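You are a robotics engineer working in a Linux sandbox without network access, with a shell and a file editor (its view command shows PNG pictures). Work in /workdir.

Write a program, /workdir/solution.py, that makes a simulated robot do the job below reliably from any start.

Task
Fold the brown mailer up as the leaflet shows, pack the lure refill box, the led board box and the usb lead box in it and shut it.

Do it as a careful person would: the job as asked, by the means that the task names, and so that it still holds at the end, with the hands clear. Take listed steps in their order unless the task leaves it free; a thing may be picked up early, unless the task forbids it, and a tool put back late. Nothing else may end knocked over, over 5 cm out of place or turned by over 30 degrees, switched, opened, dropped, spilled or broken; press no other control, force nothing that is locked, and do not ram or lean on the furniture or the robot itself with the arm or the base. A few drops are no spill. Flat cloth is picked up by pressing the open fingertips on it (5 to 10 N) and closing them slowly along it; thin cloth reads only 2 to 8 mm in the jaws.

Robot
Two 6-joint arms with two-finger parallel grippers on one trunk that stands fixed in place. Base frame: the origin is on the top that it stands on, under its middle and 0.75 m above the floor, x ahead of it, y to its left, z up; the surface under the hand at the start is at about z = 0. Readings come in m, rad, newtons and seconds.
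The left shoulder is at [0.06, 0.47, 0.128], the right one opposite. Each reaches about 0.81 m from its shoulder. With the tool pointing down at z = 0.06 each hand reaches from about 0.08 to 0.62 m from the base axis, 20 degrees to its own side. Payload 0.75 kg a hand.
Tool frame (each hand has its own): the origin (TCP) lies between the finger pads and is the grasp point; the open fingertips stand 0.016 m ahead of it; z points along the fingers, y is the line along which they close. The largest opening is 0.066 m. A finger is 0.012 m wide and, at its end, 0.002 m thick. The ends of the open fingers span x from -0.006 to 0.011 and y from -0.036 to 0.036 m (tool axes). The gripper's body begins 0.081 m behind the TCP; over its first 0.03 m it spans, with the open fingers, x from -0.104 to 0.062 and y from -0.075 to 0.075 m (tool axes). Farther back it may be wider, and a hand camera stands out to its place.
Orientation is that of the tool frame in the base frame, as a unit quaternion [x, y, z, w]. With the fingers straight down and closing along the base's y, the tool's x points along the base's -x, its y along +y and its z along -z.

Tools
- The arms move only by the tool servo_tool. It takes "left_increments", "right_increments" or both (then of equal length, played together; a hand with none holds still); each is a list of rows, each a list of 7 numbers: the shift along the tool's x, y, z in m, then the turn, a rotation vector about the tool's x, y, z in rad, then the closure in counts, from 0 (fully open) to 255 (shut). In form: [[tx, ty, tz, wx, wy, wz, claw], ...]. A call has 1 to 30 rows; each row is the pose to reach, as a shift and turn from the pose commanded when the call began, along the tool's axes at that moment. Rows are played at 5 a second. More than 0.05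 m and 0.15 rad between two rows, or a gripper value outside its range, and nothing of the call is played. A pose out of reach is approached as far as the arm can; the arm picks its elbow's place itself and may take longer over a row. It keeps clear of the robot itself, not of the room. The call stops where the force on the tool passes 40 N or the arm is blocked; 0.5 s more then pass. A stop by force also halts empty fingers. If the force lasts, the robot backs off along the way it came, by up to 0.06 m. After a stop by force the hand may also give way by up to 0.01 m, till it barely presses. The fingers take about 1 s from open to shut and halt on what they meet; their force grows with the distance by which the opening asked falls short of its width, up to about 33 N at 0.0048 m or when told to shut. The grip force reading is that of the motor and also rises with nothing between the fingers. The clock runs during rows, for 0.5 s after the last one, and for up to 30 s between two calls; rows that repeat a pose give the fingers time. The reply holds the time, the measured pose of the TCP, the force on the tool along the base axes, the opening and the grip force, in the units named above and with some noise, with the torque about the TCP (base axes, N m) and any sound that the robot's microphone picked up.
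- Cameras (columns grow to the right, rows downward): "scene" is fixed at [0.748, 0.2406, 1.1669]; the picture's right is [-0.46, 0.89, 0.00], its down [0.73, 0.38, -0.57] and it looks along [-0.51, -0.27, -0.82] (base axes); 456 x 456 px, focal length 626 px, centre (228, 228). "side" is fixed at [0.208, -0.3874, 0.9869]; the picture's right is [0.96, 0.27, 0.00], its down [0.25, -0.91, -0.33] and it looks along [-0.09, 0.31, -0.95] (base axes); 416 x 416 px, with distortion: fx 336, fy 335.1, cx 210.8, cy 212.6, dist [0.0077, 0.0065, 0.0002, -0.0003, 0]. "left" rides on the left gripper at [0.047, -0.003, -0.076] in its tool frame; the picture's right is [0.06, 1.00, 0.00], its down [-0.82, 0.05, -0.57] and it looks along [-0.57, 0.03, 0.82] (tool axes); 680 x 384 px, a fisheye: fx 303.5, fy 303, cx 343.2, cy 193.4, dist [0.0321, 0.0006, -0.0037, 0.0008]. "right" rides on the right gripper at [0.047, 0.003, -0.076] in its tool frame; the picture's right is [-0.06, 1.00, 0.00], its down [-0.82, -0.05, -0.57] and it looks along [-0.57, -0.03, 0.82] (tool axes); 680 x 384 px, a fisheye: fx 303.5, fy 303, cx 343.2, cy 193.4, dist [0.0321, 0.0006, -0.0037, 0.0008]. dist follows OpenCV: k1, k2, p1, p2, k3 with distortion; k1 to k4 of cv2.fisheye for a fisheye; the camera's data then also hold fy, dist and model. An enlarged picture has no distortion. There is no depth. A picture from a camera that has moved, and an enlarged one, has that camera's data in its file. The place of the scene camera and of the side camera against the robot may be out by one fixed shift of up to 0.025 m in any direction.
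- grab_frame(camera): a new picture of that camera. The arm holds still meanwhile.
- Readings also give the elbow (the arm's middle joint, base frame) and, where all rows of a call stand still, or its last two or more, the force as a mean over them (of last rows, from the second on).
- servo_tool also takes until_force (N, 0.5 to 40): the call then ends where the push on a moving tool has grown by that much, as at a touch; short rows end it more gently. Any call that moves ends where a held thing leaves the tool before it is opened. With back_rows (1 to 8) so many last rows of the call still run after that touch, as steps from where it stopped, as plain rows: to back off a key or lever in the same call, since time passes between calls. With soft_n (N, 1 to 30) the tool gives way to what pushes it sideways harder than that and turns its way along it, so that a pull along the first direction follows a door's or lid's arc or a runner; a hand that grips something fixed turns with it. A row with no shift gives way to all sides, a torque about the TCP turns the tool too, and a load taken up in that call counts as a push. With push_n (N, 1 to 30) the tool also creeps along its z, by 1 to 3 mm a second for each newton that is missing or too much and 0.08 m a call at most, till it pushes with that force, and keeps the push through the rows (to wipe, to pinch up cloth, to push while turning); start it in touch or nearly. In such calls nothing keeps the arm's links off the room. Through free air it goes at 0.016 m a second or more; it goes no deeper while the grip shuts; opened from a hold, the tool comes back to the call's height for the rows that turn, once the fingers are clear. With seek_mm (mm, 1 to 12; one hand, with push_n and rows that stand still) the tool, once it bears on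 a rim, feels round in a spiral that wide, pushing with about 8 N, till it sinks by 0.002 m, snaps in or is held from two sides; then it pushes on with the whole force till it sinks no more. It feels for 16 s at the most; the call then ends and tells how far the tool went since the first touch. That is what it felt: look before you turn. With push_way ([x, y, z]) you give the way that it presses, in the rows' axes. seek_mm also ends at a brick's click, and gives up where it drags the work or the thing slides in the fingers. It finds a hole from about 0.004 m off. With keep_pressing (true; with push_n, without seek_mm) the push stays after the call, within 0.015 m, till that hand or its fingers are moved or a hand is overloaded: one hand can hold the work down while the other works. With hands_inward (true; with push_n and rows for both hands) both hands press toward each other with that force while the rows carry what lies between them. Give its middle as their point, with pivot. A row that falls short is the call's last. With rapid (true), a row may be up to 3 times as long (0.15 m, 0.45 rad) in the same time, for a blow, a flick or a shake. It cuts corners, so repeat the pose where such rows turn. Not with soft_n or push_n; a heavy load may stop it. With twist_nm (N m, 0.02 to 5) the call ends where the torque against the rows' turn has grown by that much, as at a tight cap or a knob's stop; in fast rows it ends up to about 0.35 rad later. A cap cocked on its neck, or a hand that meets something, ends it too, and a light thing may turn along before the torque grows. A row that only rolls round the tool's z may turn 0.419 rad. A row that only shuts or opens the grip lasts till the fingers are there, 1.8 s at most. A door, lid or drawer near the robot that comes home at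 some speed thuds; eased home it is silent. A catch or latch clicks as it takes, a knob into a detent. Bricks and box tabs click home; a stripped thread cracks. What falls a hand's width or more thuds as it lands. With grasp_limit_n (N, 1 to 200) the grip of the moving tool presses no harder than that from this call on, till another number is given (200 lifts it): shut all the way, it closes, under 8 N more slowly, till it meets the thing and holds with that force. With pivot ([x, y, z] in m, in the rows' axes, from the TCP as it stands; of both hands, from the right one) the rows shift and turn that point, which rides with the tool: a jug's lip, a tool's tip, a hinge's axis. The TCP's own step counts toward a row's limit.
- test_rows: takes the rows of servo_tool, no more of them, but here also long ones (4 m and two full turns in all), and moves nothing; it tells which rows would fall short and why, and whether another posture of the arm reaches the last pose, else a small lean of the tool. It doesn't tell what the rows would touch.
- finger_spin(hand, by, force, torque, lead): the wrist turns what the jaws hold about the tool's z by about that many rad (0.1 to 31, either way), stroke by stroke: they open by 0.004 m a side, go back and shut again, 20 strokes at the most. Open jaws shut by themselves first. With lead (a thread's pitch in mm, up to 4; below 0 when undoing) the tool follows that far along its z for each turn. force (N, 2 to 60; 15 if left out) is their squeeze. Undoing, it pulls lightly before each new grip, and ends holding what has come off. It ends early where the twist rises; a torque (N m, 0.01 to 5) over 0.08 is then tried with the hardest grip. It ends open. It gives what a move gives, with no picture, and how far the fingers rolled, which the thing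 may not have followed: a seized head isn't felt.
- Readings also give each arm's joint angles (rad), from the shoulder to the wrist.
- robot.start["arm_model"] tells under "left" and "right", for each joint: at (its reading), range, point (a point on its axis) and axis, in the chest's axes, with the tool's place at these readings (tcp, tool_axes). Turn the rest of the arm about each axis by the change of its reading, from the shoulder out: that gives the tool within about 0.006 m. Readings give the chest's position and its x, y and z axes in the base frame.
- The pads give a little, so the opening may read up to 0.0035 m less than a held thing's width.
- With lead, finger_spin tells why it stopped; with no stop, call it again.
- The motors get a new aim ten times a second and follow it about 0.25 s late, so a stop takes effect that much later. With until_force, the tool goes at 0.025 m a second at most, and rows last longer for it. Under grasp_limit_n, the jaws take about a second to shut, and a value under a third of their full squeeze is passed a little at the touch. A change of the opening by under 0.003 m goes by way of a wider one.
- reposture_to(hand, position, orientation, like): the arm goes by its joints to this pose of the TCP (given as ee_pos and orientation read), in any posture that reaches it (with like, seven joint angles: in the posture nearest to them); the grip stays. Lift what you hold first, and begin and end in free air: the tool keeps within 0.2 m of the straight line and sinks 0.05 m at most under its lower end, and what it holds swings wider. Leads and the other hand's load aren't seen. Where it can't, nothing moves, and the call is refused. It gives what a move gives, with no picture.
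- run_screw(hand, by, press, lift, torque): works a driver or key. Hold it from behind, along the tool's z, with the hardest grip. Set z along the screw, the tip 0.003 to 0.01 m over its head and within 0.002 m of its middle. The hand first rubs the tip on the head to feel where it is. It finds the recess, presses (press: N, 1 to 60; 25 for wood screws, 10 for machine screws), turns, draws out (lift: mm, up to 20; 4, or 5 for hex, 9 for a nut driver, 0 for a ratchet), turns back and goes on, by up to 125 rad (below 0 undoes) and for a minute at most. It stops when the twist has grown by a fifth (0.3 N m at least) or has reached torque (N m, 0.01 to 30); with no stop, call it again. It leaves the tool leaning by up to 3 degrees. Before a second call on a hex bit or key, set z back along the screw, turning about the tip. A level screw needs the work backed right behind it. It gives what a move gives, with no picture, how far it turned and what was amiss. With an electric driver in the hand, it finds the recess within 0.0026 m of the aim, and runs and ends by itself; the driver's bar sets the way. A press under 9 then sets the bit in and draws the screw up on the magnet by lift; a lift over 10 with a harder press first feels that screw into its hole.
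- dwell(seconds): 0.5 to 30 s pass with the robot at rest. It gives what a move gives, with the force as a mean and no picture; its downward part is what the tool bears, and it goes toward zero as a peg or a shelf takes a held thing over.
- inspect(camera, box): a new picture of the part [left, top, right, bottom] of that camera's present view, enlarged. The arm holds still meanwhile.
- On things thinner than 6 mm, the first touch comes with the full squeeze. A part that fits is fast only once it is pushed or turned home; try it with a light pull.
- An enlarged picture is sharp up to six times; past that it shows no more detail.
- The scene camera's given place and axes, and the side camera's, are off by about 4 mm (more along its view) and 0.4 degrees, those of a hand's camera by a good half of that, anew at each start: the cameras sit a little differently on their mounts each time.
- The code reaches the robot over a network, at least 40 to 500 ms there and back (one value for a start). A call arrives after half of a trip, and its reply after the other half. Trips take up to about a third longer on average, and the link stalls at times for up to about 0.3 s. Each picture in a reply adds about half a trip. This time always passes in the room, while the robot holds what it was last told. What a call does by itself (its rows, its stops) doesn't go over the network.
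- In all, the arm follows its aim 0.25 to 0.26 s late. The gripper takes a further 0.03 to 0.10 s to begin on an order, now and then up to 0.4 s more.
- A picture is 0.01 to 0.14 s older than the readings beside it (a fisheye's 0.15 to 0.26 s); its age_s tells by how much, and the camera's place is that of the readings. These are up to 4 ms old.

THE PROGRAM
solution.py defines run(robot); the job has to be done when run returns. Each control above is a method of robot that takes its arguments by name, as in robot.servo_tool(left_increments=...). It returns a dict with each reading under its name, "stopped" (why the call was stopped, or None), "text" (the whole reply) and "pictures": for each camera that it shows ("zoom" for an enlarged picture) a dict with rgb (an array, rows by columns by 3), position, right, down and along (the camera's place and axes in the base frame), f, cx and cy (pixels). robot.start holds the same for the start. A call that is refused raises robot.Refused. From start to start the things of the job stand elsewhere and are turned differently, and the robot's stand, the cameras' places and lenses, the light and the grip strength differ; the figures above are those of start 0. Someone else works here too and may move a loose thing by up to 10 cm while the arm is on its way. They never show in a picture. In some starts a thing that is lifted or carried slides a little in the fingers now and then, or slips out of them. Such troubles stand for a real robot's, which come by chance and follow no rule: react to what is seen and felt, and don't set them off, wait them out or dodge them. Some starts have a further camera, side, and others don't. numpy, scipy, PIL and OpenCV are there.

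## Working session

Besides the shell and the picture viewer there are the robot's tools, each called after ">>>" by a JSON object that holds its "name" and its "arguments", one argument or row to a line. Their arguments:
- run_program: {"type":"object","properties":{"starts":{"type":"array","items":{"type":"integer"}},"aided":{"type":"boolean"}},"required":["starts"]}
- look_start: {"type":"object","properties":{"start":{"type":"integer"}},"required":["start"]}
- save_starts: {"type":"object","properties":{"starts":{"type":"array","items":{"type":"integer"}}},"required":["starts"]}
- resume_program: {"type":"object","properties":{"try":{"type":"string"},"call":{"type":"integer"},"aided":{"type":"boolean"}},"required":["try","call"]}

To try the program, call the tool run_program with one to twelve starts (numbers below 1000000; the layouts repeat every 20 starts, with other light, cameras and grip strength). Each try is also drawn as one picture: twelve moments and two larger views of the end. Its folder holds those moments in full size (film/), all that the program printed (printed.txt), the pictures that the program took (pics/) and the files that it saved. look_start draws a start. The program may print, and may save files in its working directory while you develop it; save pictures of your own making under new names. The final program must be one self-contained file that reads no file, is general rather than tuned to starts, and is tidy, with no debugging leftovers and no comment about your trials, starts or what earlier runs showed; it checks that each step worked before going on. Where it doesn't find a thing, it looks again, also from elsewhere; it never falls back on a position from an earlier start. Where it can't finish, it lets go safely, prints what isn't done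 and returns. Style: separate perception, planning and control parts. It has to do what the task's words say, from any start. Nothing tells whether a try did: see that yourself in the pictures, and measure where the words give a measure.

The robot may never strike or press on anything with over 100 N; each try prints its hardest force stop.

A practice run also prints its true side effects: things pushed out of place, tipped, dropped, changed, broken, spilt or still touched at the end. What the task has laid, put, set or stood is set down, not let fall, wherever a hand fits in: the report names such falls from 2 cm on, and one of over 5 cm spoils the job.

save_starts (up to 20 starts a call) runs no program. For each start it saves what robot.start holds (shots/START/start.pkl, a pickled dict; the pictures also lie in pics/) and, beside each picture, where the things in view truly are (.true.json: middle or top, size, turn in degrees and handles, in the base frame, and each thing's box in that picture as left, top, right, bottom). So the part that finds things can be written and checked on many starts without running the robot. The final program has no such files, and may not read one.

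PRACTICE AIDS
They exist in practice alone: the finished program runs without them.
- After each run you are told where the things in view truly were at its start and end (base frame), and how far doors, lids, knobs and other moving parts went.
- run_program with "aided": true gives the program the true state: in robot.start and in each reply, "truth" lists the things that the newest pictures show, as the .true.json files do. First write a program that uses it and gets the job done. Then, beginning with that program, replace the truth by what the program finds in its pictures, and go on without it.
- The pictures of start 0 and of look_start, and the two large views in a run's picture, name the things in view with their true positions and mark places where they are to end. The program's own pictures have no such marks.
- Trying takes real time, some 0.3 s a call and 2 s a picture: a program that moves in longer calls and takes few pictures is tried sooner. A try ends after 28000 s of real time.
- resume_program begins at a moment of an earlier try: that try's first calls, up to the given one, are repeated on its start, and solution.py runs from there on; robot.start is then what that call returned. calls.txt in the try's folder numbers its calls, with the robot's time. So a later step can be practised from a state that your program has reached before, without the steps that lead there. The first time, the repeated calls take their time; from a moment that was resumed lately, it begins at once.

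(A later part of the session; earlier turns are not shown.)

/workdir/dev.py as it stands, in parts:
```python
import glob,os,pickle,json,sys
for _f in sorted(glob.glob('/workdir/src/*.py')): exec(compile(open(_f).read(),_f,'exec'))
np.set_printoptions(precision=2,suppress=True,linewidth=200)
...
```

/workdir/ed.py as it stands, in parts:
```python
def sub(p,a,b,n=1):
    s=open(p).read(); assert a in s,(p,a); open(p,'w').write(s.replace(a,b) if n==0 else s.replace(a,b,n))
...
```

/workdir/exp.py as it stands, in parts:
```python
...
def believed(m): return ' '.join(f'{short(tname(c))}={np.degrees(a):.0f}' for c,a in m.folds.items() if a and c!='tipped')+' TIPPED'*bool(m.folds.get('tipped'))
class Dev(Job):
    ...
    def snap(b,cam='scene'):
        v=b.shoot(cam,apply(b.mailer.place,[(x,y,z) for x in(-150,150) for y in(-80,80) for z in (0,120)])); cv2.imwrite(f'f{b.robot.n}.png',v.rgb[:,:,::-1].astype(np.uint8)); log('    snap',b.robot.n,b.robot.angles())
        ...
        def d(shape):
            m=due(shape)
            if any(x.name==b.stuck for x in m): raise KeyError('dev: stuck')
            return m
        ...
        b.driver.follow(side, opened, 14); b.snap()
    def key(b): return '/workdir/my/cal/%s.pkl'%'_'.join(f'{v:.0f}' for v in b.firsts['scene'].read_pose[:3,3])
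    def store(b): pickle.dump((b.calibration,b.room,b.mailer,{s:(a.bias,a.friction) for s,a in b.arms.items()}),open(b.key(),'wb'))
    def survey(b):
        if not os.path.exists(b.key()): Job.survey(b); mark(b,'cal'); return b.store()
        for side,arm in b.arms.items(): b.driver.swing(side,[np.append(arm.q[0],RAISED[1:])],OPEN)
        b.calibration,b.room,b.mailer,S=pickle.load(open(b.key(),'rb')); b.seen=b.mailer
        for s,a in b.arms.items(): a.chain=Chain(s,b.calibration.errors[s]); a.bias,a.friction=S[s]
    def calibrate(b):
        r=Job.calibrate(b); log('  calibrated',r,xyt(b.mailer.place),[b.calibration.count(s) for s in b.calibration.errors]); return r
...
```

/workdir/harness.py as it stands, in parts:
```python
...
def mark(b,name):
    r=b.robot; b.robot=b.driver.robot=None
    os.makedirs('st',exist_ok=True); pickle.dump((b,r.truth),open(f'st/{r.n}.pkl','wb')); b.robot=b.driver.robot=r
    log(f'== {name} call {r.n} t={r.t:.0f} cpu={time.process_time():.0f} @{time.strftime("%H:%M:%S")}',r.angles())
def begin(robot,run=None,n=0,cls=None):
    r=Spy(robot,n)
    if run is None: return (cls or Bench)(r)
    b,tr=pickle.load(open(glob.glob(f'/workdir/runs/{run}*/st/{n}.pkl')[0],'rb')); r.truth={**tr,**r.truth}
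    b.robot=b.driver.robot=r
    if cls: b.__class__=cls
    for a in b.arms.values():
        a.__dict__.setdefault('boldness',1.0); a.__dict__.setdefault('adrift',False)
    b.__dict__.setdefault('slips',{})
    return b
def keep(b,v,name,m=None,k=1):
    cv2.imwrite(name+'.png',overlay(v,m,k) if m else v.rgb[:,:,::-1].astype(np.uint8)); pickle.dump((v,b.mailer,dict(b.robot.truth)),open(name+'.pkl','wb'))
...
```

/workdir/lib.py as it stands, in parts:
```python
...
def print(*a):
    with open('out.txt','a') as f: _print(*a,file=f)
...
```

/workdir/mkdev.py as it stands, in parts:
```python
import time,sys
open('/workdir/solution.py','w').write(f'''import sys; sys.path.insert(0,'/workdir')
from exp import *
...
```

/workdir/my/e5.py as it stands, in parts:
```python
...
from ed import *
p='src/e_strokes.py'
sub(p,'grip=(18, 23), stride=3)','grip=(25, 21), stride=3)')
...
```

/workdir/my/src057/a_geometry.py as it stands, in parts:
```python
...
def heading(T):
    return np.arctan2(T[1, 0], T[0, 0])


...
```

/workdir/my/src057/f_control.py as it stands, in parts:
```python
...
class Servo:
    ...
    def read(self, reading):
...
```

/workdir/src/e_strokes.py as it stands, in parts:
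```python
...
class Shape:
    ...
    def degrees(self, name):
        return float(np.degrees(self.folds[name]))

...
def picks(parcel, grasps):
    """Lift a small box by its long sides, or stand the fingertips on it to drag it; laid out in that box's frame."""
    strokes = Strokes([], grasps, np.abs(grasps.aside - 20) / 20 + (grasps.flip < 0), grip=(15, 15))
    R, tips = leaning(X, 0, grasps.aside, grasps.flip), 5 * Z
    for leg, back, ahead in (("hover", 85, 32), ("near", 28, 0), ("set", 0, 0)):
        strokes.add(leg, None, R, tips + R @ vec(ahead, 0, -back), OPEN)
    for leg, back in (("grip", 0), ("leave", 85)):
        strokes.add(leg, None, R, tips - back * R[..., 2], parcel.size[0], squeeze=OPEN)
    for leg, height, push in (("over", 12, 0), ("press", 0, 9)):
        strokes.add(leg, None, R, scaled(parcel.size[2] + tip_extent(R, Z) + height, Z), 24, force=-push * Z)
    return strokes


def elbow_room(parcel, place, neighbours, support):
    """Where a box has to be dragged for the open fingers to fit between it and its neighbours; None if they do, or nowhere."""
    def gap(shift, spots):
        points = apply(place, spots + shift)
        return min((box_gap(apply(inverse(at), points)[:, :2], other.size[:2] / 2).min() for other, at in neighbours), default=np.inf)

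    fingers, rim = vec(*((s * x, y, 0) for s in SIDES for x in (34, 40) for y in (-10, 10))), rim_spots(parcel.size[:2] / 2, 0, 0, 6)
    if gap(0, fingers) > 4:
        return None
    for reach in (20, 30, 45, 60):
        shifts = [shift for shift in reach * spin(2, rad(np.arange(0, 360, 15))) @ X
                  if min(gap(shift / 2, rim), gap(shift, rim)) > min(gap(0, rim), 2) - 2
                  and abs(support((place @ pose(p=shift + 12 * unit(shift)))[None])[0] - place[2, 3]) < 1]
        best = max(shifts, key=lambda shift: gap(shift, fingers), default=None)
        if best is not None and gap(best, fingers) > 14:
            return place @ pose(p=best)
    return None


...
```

>>> {"name": "run_program", "arguments": {
  "starts": [27,29,32,35],
  "aided": true
}}

```text
start 27: the program ran to its end; ended at 43 s after 23 calls; force stops 0; side effects: none; picture: runs/058_start27/film.png
truly, at the start (base frame, m): brown mailer middle [0.073, -0.231, 0.002], turned 20.0 degrees; lure refill box middle [0.295, 0.182, 0.02], turned 127.0 degrees; brown mailer inside top [0.072, -0.227, 0.003], turned 20.0 degrees; led board box middle [0.228, 0.125, 0.02], turned 131.0 degrees; usb lead box middle [0.161, 0.068, 0.021], turned 134.0 degrees; spares board middle [0.228, 0.125, 0.006], turned 131.0 degrees; brown mailer right inner wall middle [0.255, -0.165, 0.002], turned to 0.0 degrees (shut 90.0, open 0.0); brown mailer right lid wing middle [0.112, -0.031, 0.002], turned to 0.0 degrees (shut 90.0, open 0.0); brown mailer right back ear middle [0.152, -0.11, 0.002], turned to 0.0 degrees (shut 90.0, open 0.0); brown mailer right wall top middle [0.223, -0.176, 0.002], turned to 0.0 degrees (shut 90.0, open 0.0); brown mailer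 right front ear middle [0.21, -0.273, 0.002], turned to -0.0 degrees (shut 90.0, open 0.0); brown mailer right outer wall middle [0.19, -0.188, 0.002], turned to -0.0 degrees (shut 90.0, open 0.0); brown mailer front wall middle [0.103, -0.313, 0.002], turned to 0.0 degrees (shut 90.0, open 0.0); brown mailer lid middle [0.014, -0.067, 0.002], turned to -0.0 degrees (shut 90.0, open 0.0); brown mailer back wall middle [0.043, -0.148, 0.002], turned to -0.0 degrees (shut 90.0, open 0.0); brown mailer tuck flap middle [-0.015, 0.011, 0.002], turned to -0.0 degrees (shut 90.0, open 0.0)
truly, at the end (base frame, m): brown mailer middle [0.073, -0.231, 0.002], turned 20.0 degrees; lure refill box middle [0.295, 0.182, 0.02], turned 127.0 degrees; brown mailer inside top [0.072, -0.227, 0.003], turned 20.0 degrees; led board box middle [0.219, 0.119, 0.02], turned 131.0 degrees; usb lead box middle [0.161, 0.068, 0.021], turned 134.0 degrees; spares board middle [0.228, 0.125, 0.006], turned 131.0 degrees; brown mailer right lid wing middle [0.112, -0.031, 0.002], turned to 0.0 degrees (shut 90.0, open 0.0); brown mailer right back ear middle [0.152, -0.11, 0.002], turned to 0.0 degrees (shut 90.0, open 0.0); brown mailer tuck flap middle [-0.015, 0.011, 0.002], turned to -0.0 degrees (shut 90.0, open 0.0); brown mailer lid middle [0.014, -0.067, 0.002], turned to -0.0 degrees (shut 90.0, open 0.0); brown mailer right inner wall middle [0.255, -0.165, 0.002], turned to 0.0 degrees (shut 90.0, open 0.0); brown mailer right wall top middle [0.223, -0.176, 0.002], turned to 0.0 degrees (shut 90.0, open 0.0); brown mailer right outer wall middle [0.19, -0.188, 0.002], turned to -0.0 degrees (shut 90.0, open 0.0); brown mailer back wall middle [0.043, -0.148, 0.002], turned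 to -0.0 degrees (shut 90.0, open 0.0); brown mailer front wall middle [0.103, -0.313, 0.002], turned to 0.0 degrees (shut 90.0, open 0.0); brown mailer left front ear middle [-0.006, -0.351, 0.002], turned to -0.0 degrees (shut 90.0, open 0.0)
truly, parts that move: brown mailer right inner wall turns from 90 (shut) to 0 (open) degrees: 0 at the start, 0 to 0 on the way, 0 at the end; brown mailer right lid wing turns from 90 (shut) to 0 (open) degrees: 0 at the start, 0 to 0 on the way, 0 at the end; brown mailer right back ear turns from 90 (shut) to 0 (open) degrees: 0 at the start, 0 to 0 on the way, 0 at the end; brown mailer right wall top turns from 90 (shut) to 0 (open) degrees: 0 at the start, 0 to 0 on the way, 0 at the end; brown mailer right front ear turns from 90 (shut) to 0 (open) degrees: -0 at the start, -0 to -0 on the way, -0 at the end; brown mailer right outer wall turns from 90 (shut) to 0 (open) degrees: -0 at the start, -0 to -0 on the way, -0 at the end; brown mailer front wall turns from 90 (shut) to 0 (open) degrees: 0 at the start, 0 to 0 on the way, 0 at the end; brown mailer lid turns from 90 (shut) to 0 (open) degrees: -0 at the start, -0 to -0 on the way, -0 at the end

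start 29: the program ran to its end; ended at 65 s after 37 calls; force stops 0; side effects: none; picture: runs/058_start29/film.png
truly, at the start (base frame, m): brown mailer middle [0.167, 0.085, 0.002], turned -85.0 degrees; lure refill box middle [0.265, -0.399, 0.02], turned 10.0 degrees; brown mailer inside top [0.171, 0.085, 0.003], turned -85.0 degrees; led board box middle [0.244, -0.313, 0.02], turned 14.0 degrees; usb lead box middle [0.223, -0.228, 0.021], turned 17.0 degrees; spares board middle [0.244, -0.313, 0.006], turned 14.0 degrees; brown mailer left lid wing middle [0.333, 0.204, 0.002], turned to 0.0 degrees (shut 90.0, open 0.0); brown mailer left back ear middle [0.244, 0.207, 0.002], turned to 0.0 degrees (shut 90.0, open 0.0); brown mailer left inner wall middle [0.151, 0.278, 0.002], turned to 0.0 degrees (shut 90.0, open 0.0); brown mailer right inner wall middle [0.183, -0.109, 0.002], turned to 0.0 degrees (shut 90.0, open 0.0); brown mailer left wall top middle [0.154, 0.244, 0.002], turned to 0.0 degrees (shut 90.0, open 0.0); brown mailer left outer wall middle [0.157, 0.209, 0.002], turned to -0.0 degrees (shut 90.0, open 0.0); brown mailer right wall top middle [0.181, -0.075, 0.002], turned to 0.0 degrees (shut 90.0, open 0.0)
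truly, at the end (base frame, m): brown mailer middle [0.167, 0.085, 0.002], turned -85.0 degrees; lure refill box middle [0.265, -0.399, 0.02], turned 10.0 degrees; brown mailer inside top [0.171, 0.085, 0.003], turned -85.0 degrees; led board box middle [0.242, -0.296, 0.02], turned 15.0 degrees; usb lead box middle [0.223, -0.228, 0.021], turned 17.0 degrees; spares board middle [0.244, -0.313, 0.006], turned 14.0 degrees; brown mailer right inner wall middle [0.183, -0.109, 0.002], turned to 0.0 degrees (shut 90.0, open 0.0); brown mailer right wall top middle [0.181, -0.075, 0.002], turned to 0.0 degrees (shut 90.0, open 0.0); brown mailer right outer wall middle [0.178, -0.04, 0.002], turned to -0.0 degrees (shut 90.0, open 0.0); brown mailer right back ear middle [0.263, -0.023, 0.002], turned to 0.0 degrees (shut 90.0, open 0.0); brown mailer right front ear middle [0.091, -0.037, 0.002], turned to -0.0 degrees (shut 90.0, open 0.0); brown mailer right lid wing middle [0.35, -0.006, 0.002], turned to 0.0 degrees (shut 90.0, open 0.0); brown mailer left inner wall middle [0.151, 0.278, 0.002], turned to 0.0 degrees (shut 90.0, open 0.0); brown mailer left wall top middle [0.154, 0.244, 0.002], turned to 0.0 degrees (shut 90.0, open 0.0); brown mailer left outer wall middle [0.157, 0.209, 0.002], turned to -0.0 degrees (shut 90.0, open 0.0); brown mailer left front ear middle [0.072, 0.192, 0.002], turned to -0.0 degrees (shut 90.0, open 0.0)
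truly, parts that move: brown mailer left lid wing turns from 90 (shut) to 0 (open) degrees: 0 at the start, 0 to 0 on the way, 0 at the end; brown mailer left back ear turns from 90 (shut) to 0 (open) degrees: 0 at the start, 0 to 0 on the way, 0 at the end; brown mailer left inner wall turns from 90 (shut) to 0 (open) degrees: 0 at the start, 0 to 0 on the way, 0 at the end; brown mailer right inner wall turns from 90 (shut) to 0 (open) degrees: 0 at the start, 0 to 0 on the way, 0 at the end; brown mailer left wall top turns from 90 (shut) to 0 (open) degrees: 0 at the start, 0 to 0 on the way, 0 at the end; brown mailer left outer wall turns from 90 (shut) to 0 (open) degrees: -0 at the start, -0 to -0 on the way, -0 at the end; brown mailer right wall top turns from 90 (shut) to 0 (open) degrees: 0 at the start, 0 to 0 on the way, 0 at the end; brown mailer left front ear turns from 90 (shut) to 0 (open) degrees: -0 at the start, -0 to -0 on the way, -0 at the end

start 32: the program ran to its end; ended at 48 s after 30 calls; force stops 0; side effects: none; picture: runs/058_start32/film.png
truly, at the start (base frame, m): brown mailer middle [0.172, 0.097, 0.002], turned -118.0 degrees; lure refill box middle [0.183, -0.223, 0.02], turned 96.0 degrees; brown mailer inside top [0.176, 0.095, 0.003], turned -118.0 degrees; led board box middle [0.096, -0.238, 0.02], turned 100.0 degrees; usb lead box middle [0.009, -0.252, 0.021], turned 103.0 degrees; brown mailer left inner wall middle [0.265, 0.268, 0.002], turned to 0.0 degrees (shut 90.0, open 0.0); brown mailer left wall top middle [0.248, 0.238, 0.002], turned to 0.0 degrees (shut 90.0, open 0.0); brown mailer left outer wall middle [0.232, 0.207, 0.002], turned to -0.0 degrees (shut 90.0, open 0.0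); brown mailer left back ear middle [0.303, 0.157, 0.002], turned to 0.0 degrees (shut 90.0, open 0.0); brown mailer left front ear middle [0.151, 0.24, 0.002], turned to -0.0 degrees (shut 90.0, open 0.0); spares board middle [0.096, -0.238, 0.006], turned 100.0 degrees; brown mailer left lid wing middle [0.376, 0.107, 0.002], turned to 0.0 degrees (shut 90.0, open 0.0); brown mailer right lid wing middle [0.276, -0.078, 0.002], turned to 0.0 degrees (shut 90.0, open 0.0)
truly, at the end (base frame, m): brown mailer middle [0.172, 0.097, 0.002], turned -118.0 degrees; lure refill box middle [0.183, -0.223, 0.02], turned 96.0 degrees; brown mailer inside top [0.176, 0.095, 0.003], turned -118.0 degrees; led board box middle [0.085, -0.238, 0.02], turned 100.0 degrees; usb lead box middle [0.009, -0.252, 0.021], turned 103.0 degrees; spares board middle [0.096, -0.238, 0.006], turned 100.0 degrees; brown mailer right inner wall middle [0.08, -0.074, 0.002], turned to 0.0 degrees (shut 90.0, open 0.0); brown mailer right wall top middle [0.096, -0.043, 0.002], turned to 0.0 degrees (shut 90.0, open 0.0); brown mailer right back ear middle [0.194, -0.045, 0.002], turned to 0.0 degrees (shut 90.0, open 0.0); brown mailer right outer wall middle [0.113, -0.013, 0.002], turned to -0.0 degrees (shut 90.0, open 0.0); brown mailer right lid wing middle [0.276, -0.078, 0.002], turned to 0.0 degrees (shut 90.0, open 0.0); brown mailer right front ear middle [0.042, 0.037, 0.002], turned to -0.0 degrees (shut 90.0, open 0.0); brown mailer back wall middle [0.25, 0.055, 0.002], turned to -0.0 degrees (shut 90.0, open 0.0); brown mailer lid middle [0.326, 0.014, 0.002], turned to -0.0 degrees (shut 90.0, open 0.0); brown mailer left front ear middle [0.151, 0.24, 0.002], turned to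 -0.0 degrees (shut 90.0, open 0.0); brown mailer front wall middle [0.095, 0.139, 0.002], turned to 0.0 degrees (shut 90.0, open 0.0)
truly, parts that move: brown mailer left inner wall turns from 90 (shut) to 0 (open) degrees: 0 at the start, 0 to 0 on the way, 0 at the end; brown mailer left wall top turns from 90 (shut) to 0 (open) degrees: 0 at the start, 0 to 0 on the way, 0 at the end; brown mailer left outer wall turns from 90 (shut) to 0 (open) degrees: -0 at the start, -0 to -0 on the way, -0 at the end; brown mailer left back ear turns from 90 (shut) to 0 (open) degrees: 0 at the start, 0 to 0 on the way, 0 at the end; brown mailer left front ear turns from 90 (shut) to 0 (open) degrees: -0 at the start, -0 to -0 on the way, -0 at the end; brown mailer left lid wing turns from 90 (shut) to 0 (open) degrees: 0 at the start, 0 to 0 on the way, 0 at the end; brown mailer right lid wing turns from 90 (shut) to 0 (open) degrees: 0 at the start, 0 to 0 on the way, 0 at the end; brown mailer front wall turns from 90 (shut) to 0 (open) degrees: 0 at the start, 0 to 0 on the way, 0 at the end

start 35: the program ran to its end; ended at 44 s after 30 calls; force stops 0; side effects: none; picture: runs/058_start35/film.png
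truly, at the start (base frame, m): brown mailer middle [0.077, -0.215, 0.002], turned 10.0 degrees; lure refill box middle [0.349, 0.145, 0.02], turned -141.0 degrees; brown mailer inside top [0.076, -0.211, 0.003], turned 10.0 degrees; led board box middle [0.409, 0.08, 0.02], turned -137.0 degrees; usb lead box middle [0.468, 0.016, 0.021], turned -134.0 degrees; spares board middle [0.409, 0.08, 0.006], turned -137.0 degrees; brown mailer right lid wing middle [0.151, -0.024, 0.002], turned to 0.0 degrees (shut 90.0, open 0.0); brown mailer right back ear middle [0.175, -0.11, 0.002], turned to 0.0 degrees (shut 90.0, open 0.0); brown mailer right inner wall middle [0.268, -0.181, 0.002], turned to 0.0 degrees (shut 90.0, open 0.0); brown mailer right wall top middle [0.234, -0.187, 0.002], turned to 0.0 degrees (shut 90.0, open 0.0); brown mailer right front ear middle [0.205, -0.28, 0.002], turned to -0.0 degrees (shut 90.0, open 0.0); brown mailer right outer wall middle [0.2, -0.193, 0.002], turned to -0.0 degrees (shut 90.0, open 0.0); brown mailer lid middle [0.047, -0.043, 0.002], turned to -0.0 degrees (shut 90.0, open 0.0); brown mailer tuck flap middle [0.033, 0.039, 0.002], turned to -0.0 degrees (shut 90.0, open 0.0); brown mailer front wall middle [0.092, -0.301, 0.002], turned to 0.0 degrees (shut 90.0, open 0.0); brown mailer back wall middle [0.062, -0.128, 0.002], turned to -0.0 degrees (shut 90.0, open 0.0)
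truly, at the end (base frame, m): brown mailer middle [0.077, -0.215, 0.002], turned 10.0 degrees; lure refill box middle [0.349, 0.145, 0.02], turned -141.0 degrees; brown mailer inside top [0.076, -0.211, 0.003], turned 10.0 degrees; led board box middle [0.415, 0.078, 0.02], turned -140.0 degrees; usb lead box middle [0.468, 0.016, 0.021], turned -134.0 degrees; spares board middle [0.409, 0.08, 0.006], turned -137.0 degrees; brown mailer right lid wing middle [0.151, -0.024, 0.002], turned to 0.0 degrees (shut 90.0, open 0.0); brown mailer right inner wall middle [0.268, -0.181, 0.002], turned to 0.0 degrees (shut 90.0, open 0.0); brown mailer right back ear middle [0.175, -0.11, 0.002], turned to 0.0 degrees (shut 90.0, open 0.0); brown mailer right wall top middle [0.234, -0.187, 0.002], turned to 0.0 degrees (shut 90.0, open 0.0); brown mailer right outer wall middle [0.2, -0.193, 0.002], turned to -0.0 degrees (shut 90.0, open 0.0); brown mailer front wall middle [0.092, -0.301, 0.002], turned to 0.0 degrees (shut 90.0, open 0.0); brown mailer left front ear middle [-0.022, -0.32, 0.002], turned to -0.0 degrees (shut 90.0, open 0.0); brown mailer left outer wall middle [-0.046, -0.236, 0.002], turned to -0.0 degrees (shut 90.0, open 0.0); brown mailer right front ear middle [0.205, -0.28, 0.002], turned to -0.0 degrees (shut 90.0, open 0.0); brown mailer left wall top middle [-0.081, -0.242, 0.002], turned to 0.0 degrees (shut 90.0, open 0.0)
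truly, parts that move: brown mailer right lid wing turns from 90 (shut) to 0 (open) degrees: 0 at the start, 0 to 0 on the way, 0 at the end; brown mailer right back ear turns from 90 (shut) to 0 (open) degrees: 0 at the start, 0 to 0 on the way, 0 at the end; brown mailer right inner wall turns from 90 (shut) to 0 (open) degrees: 0 at the start, 0 to 0 on the way, 0 at the end; brown mailer right wall top turns from 90 (shut) to 0 (open) degrees: 0 at the start, 0 to 0 on the way, 0 at the end; brown mailer right front ear turns from 90 (shut) to 0 (open) degrees: -0 at the start, -0 to -0 on the way, -0 at the end; brown mailer right outer wall turns from 90 (shut) to 0 (open) degrees: -0 at the start, -0 to -0 on the way, -0 at the end; brown mailer lid turns from 90 (shut) to 0 (open) degrees: -0 at the start, -0 to -0 on the way, -0 at the end; brown mailer tuck flap turns from 90 (shut) to 0 (open) degrees: -0 at the start, -0 to -0 on the way, -0 at the end
```

```bash
cd /workdir; cat runs/058_start{27,29,32,35}/out.txt | cut -c1-140; cat my/mock?.txt
```

```text
  locate led board box [ 229.2  118.6 -139.6] 12.0 calls 2 true [228.0, 125.0, 20.0, 131, 'age', 0]
  [11] fetch L:asi=20,fli=1 None op 65.8 true [219.0, 117.0, 20.0, 131, 'age', 0]
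  locate led board box [220.5 111.1  39.7] 12.0 calls 2 true [219.0, 117.0, 20.0, 131, 'age', 0]
  room None
  [19] fetch L:asi=20,fli=1 [220.2 112.1  40.9] op 49.2 true [239.0, 96.0, 99.0, 131, 'age', 0]
[21] down l tip [255.4 279.5  17.8] err [-0.1  3.6  1.4] F [-0. -0.  2.] op 49.2
    snap 23 |  | [73, -231, 2] 20 t0
board [0.228, 0.125, 0.006] [232.74 124.86]
  locate led board box [ 242.8 -317.2  103.3] 12.0 calls 2 true [244.0, -313.0, 20.0, 14, 'age', 0]
  [11] fetch R:asi=20,fli=1 None op 66.1 true [237.0, -282.0, 20.0, 15, 'age', 0]
  locate led board box [ 235.8 -285.4  104.7] 12.0 calls 2 true [237.0, -282.0, 20.0, 15, 'age', 0]
  room [-20.   0.  -0.]
  [18] fetch R:asi=20,fli=1 None op 65.7 true [238.0, -284.0, 20.0, 15, 'age', 0]
  locate led board box [ 236.6 -288.1  104.8] 12.0 calls 2 true [238.0, -284.0, 20.0, 15, 'age', 0]
  room [-20.   0.  -0.]
  [25] fetch R:asi=20,fli=1 None op 65.9 true [241.0, -296.0, 20.0, 14, 'age', 0]
  locate led board box [ 239.9 -299.5  104.7] 12.0 calls 2 true [241.0, -296.0, 20.0, 14, 'age', 0]
  room None
  [33] fetch R:asi=20,fli=1 [ 240.5 -301.1  105. ] op 49.2 true [272.0, -290.0, 99.0, 14, 'age', 0]
[35] down r tip [385.3  42.8  18.8] err [-0.  -1.1  2.4] F [-1.  0.  2.] op 49.2
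    snap 37 |  | [167, 85, 2] -85 t0
board [0.244, -0.313, 0.006] [ 245.42 -312.64]
  locate led board box [ 105.6 -237.9 -170.3] 12.0 calls 2 true [96.0, -238.0, 20.0, 100, 'age', 0]
  [11] fetch R:asi=20,fli=1 None op 66.0 true [60.0, -242.0, 20.0, 100, 'age', 0]
  locate led board box [  68.9 -244.  -171. ] 12.0 calls 2 true [60.0, -242.0, 20.0, 100, 'age', 0]
  room [-30.   0.  -0.]
  [18] fetch R:asi=20,fli=1 None op 65.9 true [85.0, -235.0, 20.0, 100, 'age', 0]
  locate led board box [  94.  -236.3 -170.3] 12.0 calls 2 true [85.0, -235.0, 20.0, 100, 'age', 0]
  room None
  [26] fetch R:asi=20,fli=1 [  95.  -235.1 -169.7] op 49.0 true [79.0, -205.0, 100.0, 100, 'age', 0]
[28] down r tip [336.   82.4  15.5] err [ 4.6  2.1 -0.9] F [-1.  1.  4.] op 49.0
    snap 30 |  | [172, 97, 2] -118 t0
board [0.096, -0.238, 0.006] [ 110.85 -242.02]
  locate led board box [414.1  83.7 132.5] 12.0 calls 2 true [409.0, 80.0, 20.0, -137, 'age', 0]
  [11] fetch L:asi=20,fli=1 None op 65.8 true [436.0, 53.0, 20.0, -138, 'age', 0]
  locate led board box [440.2  56.8 135.6] 12.0 calls 2 true [436.0, 53.0, 20.0, -138, 'age', 0]
  room [30. -0. -0.]
  [18] fetch L:asi=20,fli=1 None op 66.2 true [418.0, 74.0, 20.0, -138, 'age', 0]
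  locate led board box [422.7  77.6 -48.6] 12.0 calls 2 true [418.0, 74.0, 20.0, -138, 'age', 0]
  room None
  [26] fetch L:asi=20,fli=1 [419.3  82.  -48.2] op 49.5 true [393.0, 55.0, 96.0, -139, 'age', 0]
[28] down l tip [379.2 232.3  17.3] err [-0.6  2.7  0.9] F [ 1. -1.  6.] op 49.5
    snap 30 |  | [77, -215, 2] 10 t0
board [0.409, 0.08, 0.006] [410.21  92.36]
0 ok [ 238.  -182.2  -16.5] slides 10 sim 787 cpu 38 0.1 0.8 0.9 0.4 0.8 1.8 1.6 1.9 1.7 2.2 1.4 1.6 0.6 2.6 |7| 0.3 0.0 0.0 |8| 0.6 0.6 0.7 2.0
1 ok [ 105.8  157.8 -128.3] slides 10 sim 796 cpu 42 0.3 1.4 1.3 0.4 1.3 1.5 1.5 1.2 1.3 1.3 1.8 0.9 0.7 0.9 |5| 0.0 0.0 0.0 |6| 0.1 0.2 0.6 1.0
4 ok [ 345.2 -162.1   62.7] slides 10 sim 757 cpu 46 0.2 0.3 0.4 0.4 0.7 1.5 1.3 1.1 1.9 0.9 0.5 1.5 1.4 1.3 |6| 0.0 0.0 0.0 |7| 0.0 0.3 0.7 0.1
5 ok [ 103.1 -145.2  -48.5] slides 10 sim 778 cpu 35 0.7 0.5 0.4 0.0 1.9 2.1 1.9 1.4 1.4 1.5 0.7 0.8 0.8 1.0 |7| 0.0 0.0 0.0 |8| 0.3 0.1 0.9 1.2
6 ok [155.9 -98.  -92.1] slides 11 sim 809 cpu 53 0.0 0.6 1.2 0.0 0.8 3.0 2.0 1.9 1.8 1.8 1.2 1.3 0.7 2.0 |8| 0.0 0.0 0.0 |9| 0.9 0.2 1.4 2.0
7 ok [ 230.2 -176.2  -22.1] slides 11 sim 805 cpu 39 0.6 1.5 1.7 1.1 0.8 2.3 1.9 1.5 1.2 2.5 0.8 1.4 0.5 1.7 |8| 0.0 0.0 0.0 |9| 0.5 0.2 0.7 1.8
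 plan ('lift', 'front') 0.19 R:alo=62,asi=0,fli=1 1s t=6
 plan ('lift', 'front') 0.26 R:alo=62,asi=0,fli=1 0s t=25
 plan ('lift', 'front') 0.62 L:alo=30,asi=16,fli=1 0s t=41
 plan ('overfold', 'front') 0.0 R:alo=0,asi=0,fli=1 0s t=68
 plan ('lift', 'back') 0.72 R:azi=45,lea=52,rol=90,fol=0,ris=0 L:alo=-60,asi=0,fli=-1 0s t=93
 plan ('overfold', 'back') 1.6 R:azi=60,lea=68,rol=90,fol=0.25,ris=0 L:x=-158,y=0,azi=180,lea=40,rol=180 1s t=134
 plan ('overfold', 'back') 1.48 R:azi=45,lea=48,rol=135,fol=0,ris=0 L:x=-158,y=0,azi=180,lea=40,rol=180 1s t=162
 slide R:alo=40,asi=0,fli=1 [ 206.  -16. -109.] -> [326. -36. 121.] 14
 plan ('fold', ('back ear', -1)) 1.16 R:azi=180,lea=51,rol=90,fol=0.3,ris=20 L:x=120,y=25,azi=300,lea=32,rol=315 5s t=209
 plan ('fold', ('front ear', -1)) 0.6 R:asi=90,swi=0,fli=1 L:x=120,y=-25,azi=60,lea=16,rol=0 1s t=240
  no travel ['left', 'right'] ((25,),) 3
 slide R:alo=40,asi=0,fli=-1 [326. -36. 121.] -> [306.   4.  51.] 8
 plan ('fold', ('back ear', 1)) 0.63 L:azi=15,lea=44,rol=180,fol=0.3,ris=0 R:x=-120,y=-25,azi=0,lea=0,rol=270 5s t=300
 plan ('fold', ('front ear', 1)) 0.61 L:asi=90,swi=0,fli=-1 R:x=-120,y=-25,azi=0,lea=0,rol=270 0s t=328
 plan ('right', 'back') 0.48 R:azi=150,lea=38,rol=270,fol=0,ris=0 L:x=120,y=-20,azi=330,lea=16,rol=0 0s t=355
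 plan ('roll', ('inner', 1)) 1.77 L:alo=24,asi=-10,fli=1 R:alo=45,asi=24,fli=-1 0s t=380
 plan ('seat', ('top', 1)) 0.0 L:x=88,y=-16,azi=180,lea=0,rol=0 0s t=420
 plan ('seat', ('top', 1)) 0.0 L:x=88,y=-16,azi=180,lea=0,rol=0 0s t=434
 slide L:alo=-40,asi=0,fli=1 [306.   4.  51.] -> [146.  84. 141.] 10
 plan ('roll', ('inner', -1)) 0.4 R:alo=-12,asi=0,fli=-1 L:alo=-60,asi=0,fli=-1 4s t=460
 plan ('seat', ('top', -1)) 0.0 L:x=-88,y=-16,azi=180,lea=0,rol=0 0s t=504
 plan ('seat', ('top', -1)) 0.0 L:x=-88,y=-16,azi=180,lea=0,rol=0 0s t=520
 slide L:alo=40,asi=0,fli=1 [146.  84. 141.] -> [146.  24. 101.] 5
 plan ('pack', 'lure refill box') 0.01 R:asi=20,fli=1 3s t=543
 plan ('pack', 'led board box') 0.0 R:asi=20,fli=1 0s t=571
 plan ('pack', 'usb lead box') 0.0 R:asi=20,fli=1 0s t=596
 slide L:alo=40,asi=0,fli=1 [146.  24. 101.] -> [166.  84. 141.] 5
 plan ('fold', ('wing', -1)) 0.09 R:asi=30,swi=0,fli=1 L:alo=-60,asi=0,fli=1 4s t=636
 slide L:alo=40,asi=0,fli=1 [166.  84. 141.] -> [246.  24.  41.] 11
 plan ('fold', ('wing', 1)) 0.09 L:asi=15,swi=0,fli=1 R:alo=46,asi=0,fli=-1 3s t=681
 plan ('fold', 'tuck') 1.58 R:alo=0,asi=-30,fli=1 L:x=89,y=0,azi=0,lea=36,rol=270 0s t=711
 slide R:alo=40,asi=0,fli=-1 [246.  24.  41.] -> [ 366. -116.   71.] 8
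 plan ('close', 'lid') 0.24 R:alo=0,asi=0,fli=-1 L:x=0,lea=56,fli=-1 4s t=761
  no travel ['left', 'right'] ((25,),) 2
8 ok [ 366. -116.   71.] slides 7 sim 794 cpu 49 0.2 0.3 0.6 0.0 0.7 1.6 1.5 1.2 0.6 0.6 0.6 0.5 1.8 0.0 0.0 0.4 0.0 0.0 |3| 0.0 0.0 0.0 |4| 0.1 0.1 1.6 0.2
0 ok [ 215.2 -192.4  -22.2] slides 10 sim 787 cpu 23 0.8 0.8 0.9 0.4 1.0 2.3 1.7 1.4 0.9 1.8 1.0 0.5 0.6 2.4 |7| 0.2 0.0 0.0 |8| 0.1 0.1 0.8 1.8
   OUT OF RANGE right
   OUT OF RANGE left
1 ok [146.5  15.7 -99.4] slides 10 sim 787 cpu 29 0.1 0.1 0.2 0.0 1.1 1.7 1.8 1.2 0.9 2.3 1.6 0.8 0.3 0.6 |7| 0.0 0.0 0.0 |8| 0.1 0.1 0.8 0.9
2 ok [326.  -25.9 128.6] slides 7 sim 707 cpu 30 0.6 0.0 0.0 0.0 0.8 1.4 1.3 0.9 0.6 0.9 0.7 0.5 1.3 0.6 |6| 0.1 0.1 0.1 |6| 1.3 0.1 0.7 1.4
3 ok [332.2  42.1  91.5] slides 10 sim 782 cpu 37 1.2 1.1 1.1 0.0 1.0 1.5 1.5 0.8 1.1 1.0 1.2 0.5 1.0 0.7 |7| 0.0 0.0 0.0 |8| 0.1 0.1 1.5 1.6
4 ok [291.2  -0.5 124.9] slides 6 sim 712 cpu 32 0.3 0.4 0.4 0.4 0.8 1.5 1.4 1.3 0.7 1.7 1.2 0.6 0.8 0.4 |5| 0.0 0.0 0.0 |6| 0.1 1.6 0.7 1.1
   OUT OF RANGE left
5 ok [ 154.8    5.  -101.3] slides 9 sim 766 cpu 27 0.0 0.4 0.4 0.0 1.9 1.8 1.4 1.2 0.7 2.3 1.4 1.4 0.5 0.7 |6| 0.0 0.0 0.0 |7| 0.2 0.1 0.7 1.2
6 ok [ 217.6 -158.8  -23.6] slides 10 sim 823 cpu 33 0.0 0.5 0.5 0.2 0.8 2.5 1.3 1.4 0.9 3.3 0.6 1.6 1.4 0.8 1.6 |7| 0.0 0.0 0.0 |8| 0.1 0.1 0.1 0.7 2.0
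7 ok [287.9 -91.   82. ] slides 11 sim 786 cpu 31 1.9 1.6 1.7 1.1 0.9 1.9 1.8 1.1 0.8 1.7 1.6 1.0 0.5 1.4 |8| 0.0 0.0 0.0 |9| 0.2 0.1 0.7 1.8
9 ok [270.2  18.   57.6] slides 8 sim 718 cpu 29 1.8 1.2 0.1 0.0 0.7 1.7 1.5 1.2 0.6 0.9 0.6 0.5 0.4 0.8 |6| 0.0 0.0 0.0 |8| 0.6 1.9 0.7 1.0
10 ok [ 231.4 -164.7  -30.2] slides 7 sim 739 cpu 22 0.9 1.6 1.0 1.0 0.9 2.2 1.3 2.2 0.8 0.9 0.7 0.5 1.0 0.5 |5| 1.0 1.0 1.0 |5| 1.0 0.1 0.5 1.8
11 ok [345.3 -18.4 125. ] slides 6 sim 684 cpu 25 0.0 0.0 0.0 0.0 1.2 1.8 1.7 1.4 1.1 0.9 0.7 0.6 0.6 0.3 |4| 0.0 0.0 0.0 |5| 0.7 0.1 0.7 1.4
12 ok [260.4  37.2 121.4] slides 7 sim 722 cpu 28 0.7 0.3 0.2 0.0 0.8 1.6 1.4 0.9 0.7 0.9 0.6 0.5 1.2 1.8 |5| 0.0 0.0 0.0 |6| 1.8 0.3 0.7 1.0
13 ok [ 271.6 -103.1   57. ] slides 8 sim 729 cpu 25 1.7 1.5 1.9 1.3 0.7 1.8 1.9 0.9 0.6 1.5 1.5 1.0 0.4 1.9 |6| 0.0 0.0 0.0 |7| 0.1 0.1 0.7 1.1
14 ok [199.5  21.5 141.5] slides 7 sim 694 cpu 23 0.5 0.2 0.1 0.0 0.9 1.5 1.3 2.5 1.5 0.9 0.7 0.6 0.4 1.5 |6| 0.0 0.0 0.0 |6| 0.4 0.1 0.7 1.8
15 ok [214.5 -23.8  51.5] slides 9 sim 751 cpu 27 2.0 1.9 1.8 1.2 0.7 1.5 1.3 1.1 0.6 1.4 0.7 0.9 0.9 0.9 |6| 0.0 0.0 0.0 |7| 0.1 0.1 0.7 1.1
16 ok [341.1 -12.5 123.6] slides 8 sim 735 cpu 29 0.1 0.0 0.0 0.0 0.7 1.4 1.3 0.9 0.6 1.0 0.7 0.5 1.3 0.7 |7| 0.4 0.4 0.4 |7| 1.6 0.1 0.8 1.2
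17 ok [329.   55.5 119.3] slides 7 sim 698 cpu 22 0.7 0.3 0.3 0.0 1.6 1.6 1.4 2.3 1.0 0.9 0.8 0.5 0.1 0.7 |5| 0.0 0.0 0.0 |6| 0.6 0.1 0.7 0.5
18 ok [366.7  -4.5  73.2] slides 9 sim 729 cpu 29 0.7 0.5 0.4 0.1 0.7 1.4 1.4 1.9 0.6 1.3 0.6 0.7 1.0 0.5 |5| 0.0 0.0 0.0 |6| 0.1 0.2 1.7 0.3
19 ok [328.   12.  122.8] slides 7 sim 718 cpu 22 0.7 0.4 0.4 0.6 1.1 1.4 1.3 1.2 0.6 0.9 0.7 0.6 0.4 0.8 |5| 0.0 0.0 0.0 |6| 0.3 0.1 0.7 0.7
```

```bash
cd /workdir && python3 - <<'E'
from ed import *
sub('src/e_strokes.py','for reach in (20, 30, 45, 60):','for reach in (32, 45, 60):')
sub('src/e_strokes.py','("press", 0, 9)','("press", 0, 11)')
E
cat dev.py; cat > mkall.py <<'E'
"""one-file practice build with logging"""
import glob,sys,re
src=''.join(open(f).read() for f in sorted(glob.glob('/workdir/src/*.py')))
dev=src+'''
import glob,pickle,os,sys
np.set_printoptions(precision=2,suppress=True,linewidth=160)
def xyt(T): return vec(T[0,3],T[1,3],np.degrees(heading(T))).round(1)
'''
exp=open('/workdir/exp.py').read()
exp=exp[:exp.index('    def key(b)')]+"    def survey(b): Job.survey(b); mark(b,'cal')\n"+exp[exp.index('    def calibrate(b)'):]
har=open('/workdir/harness.py').read()
har=har[:har.index("    b,tr=pickle.load")]+har[har.index('def keep('):]
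open('/workdir/solution.py','w').write(f'''import sys,types,time
for name,text in (('dev',{dev!r}),('harness',{har!r}),('exp',{exp!r})):
    sys.modules[name]=types.ModuleType(name); exec(compile(text,name,'exec'),sys.modules[name].__dict__)
from exp import *
@guarded
def run(robot):
    b=begin(robot,cls=Dev); b.robot.real=time.time()+{int(sys.argv[1])*60}
    b.patience={{('lift','front'):7,'pry up':12,('lift','back'):6,'roll':5,'fold':6,'seat':6,'close':5,'right':6}}; b.robot.until=2500
    b.snaps=set(); dev.Job=lambda robot: b
    dev.run(b.robot); b.snap(); mark(b,'END '+believed(b.mailer))
''')
open('/workdir/my/all.py','w').write(src)
E
python3 mkall.py 58; cd /tmp && python3 -c "
import runpy; d=runpy.run_path('/workdir/solution.py'); print(d['run'],d['Dev'].survey)"; cp -r /workdir/src /workdir/my/src059
```

```text
import glob,os,pickle,json,sys
for _f in sorted(glob.glob('/workdir/src/*.py')): exec(compile(open(_f).read(),_f,'exec'))
np.set_printoptions(precision=2,suppress=True,linewidth=200)
def sheet(ims,out='/workdir/my/g.png',n=2,H=None):
    H=H or max(i.shape[0] for i in ims)
    ims=[cv2.resize(i,(int(i.shape[1]*H/i.shape[0]),H),interpolation=cv2.INTER_AREA) if i.shape[0]!=H else i for i in ims]
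    rows=[np.hstack(ims[i:i+n]) for i in range(0,len(ims),n)]; W=max(r.shape[1] for r in rows)
    cv2.imwrite(out,np.vstack([np.pad(r,((0,0),(0,W-r.shape[1]),(0,0))) for r in rows]))
def overlay(v,m,k=1,text=''):
    im=cv2.resize(v.rgb[:,:,::-1].astype(np.uint8),None,fx=k,fy=k,interpolation=cv2.INTER_CUBIC)
    us=cv2.resize(v.usable,None,fx=k,fy=k,interpolation=cv2.INTER_NEAREST)==0; im[us,0]=np.minimum(im[us,0],195)+60
    for u in outline_in(v,m.frames())[2]: cv2.circle(im,tuple((((u+.5)*k-.5)*8).astype(int)),9,(0,0,255),-1,cv2.LINE_AA,3)
    cv2.putText(im,text,(4,16),0,0.5,(0,255,255),1)
    return im
def truth_of(s):
    D={}
    for c in('scene','side','left','right'):
        T=json.load(open(f'/workdir/shots/{s}/pics/000_{c}.true.json'))
        for t in (T if isinstance(T,list) else T['things']): D[t['name']]=t
    return D
def tpose(t): return planar(1000*t['centre'][0],1000*t['centre'][1],rad(t['yaw']))
def xyt(T): return vec(T[0,3],T[1,3],np.degrees(heading(T))).round(1)
def wire(im,v,T,pts,col,k=1):
    P=apply(T,pts); P=np.concatenate([np.linspace(a,b,8) for a,b in zip(P,np.roll(P,-1,0))])
    cv2.polylines(im,[(((v.project(P)+.5)*k-.5)*8).clip(-2e4,2e4).astype(np.int32)],True,col,1,cv2.LINE_AA,3)
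<function guarded.<locals>.run at 0x7f63ea2a8f40> <function Dev.survey at 0x7f63ea2a8a40>
```

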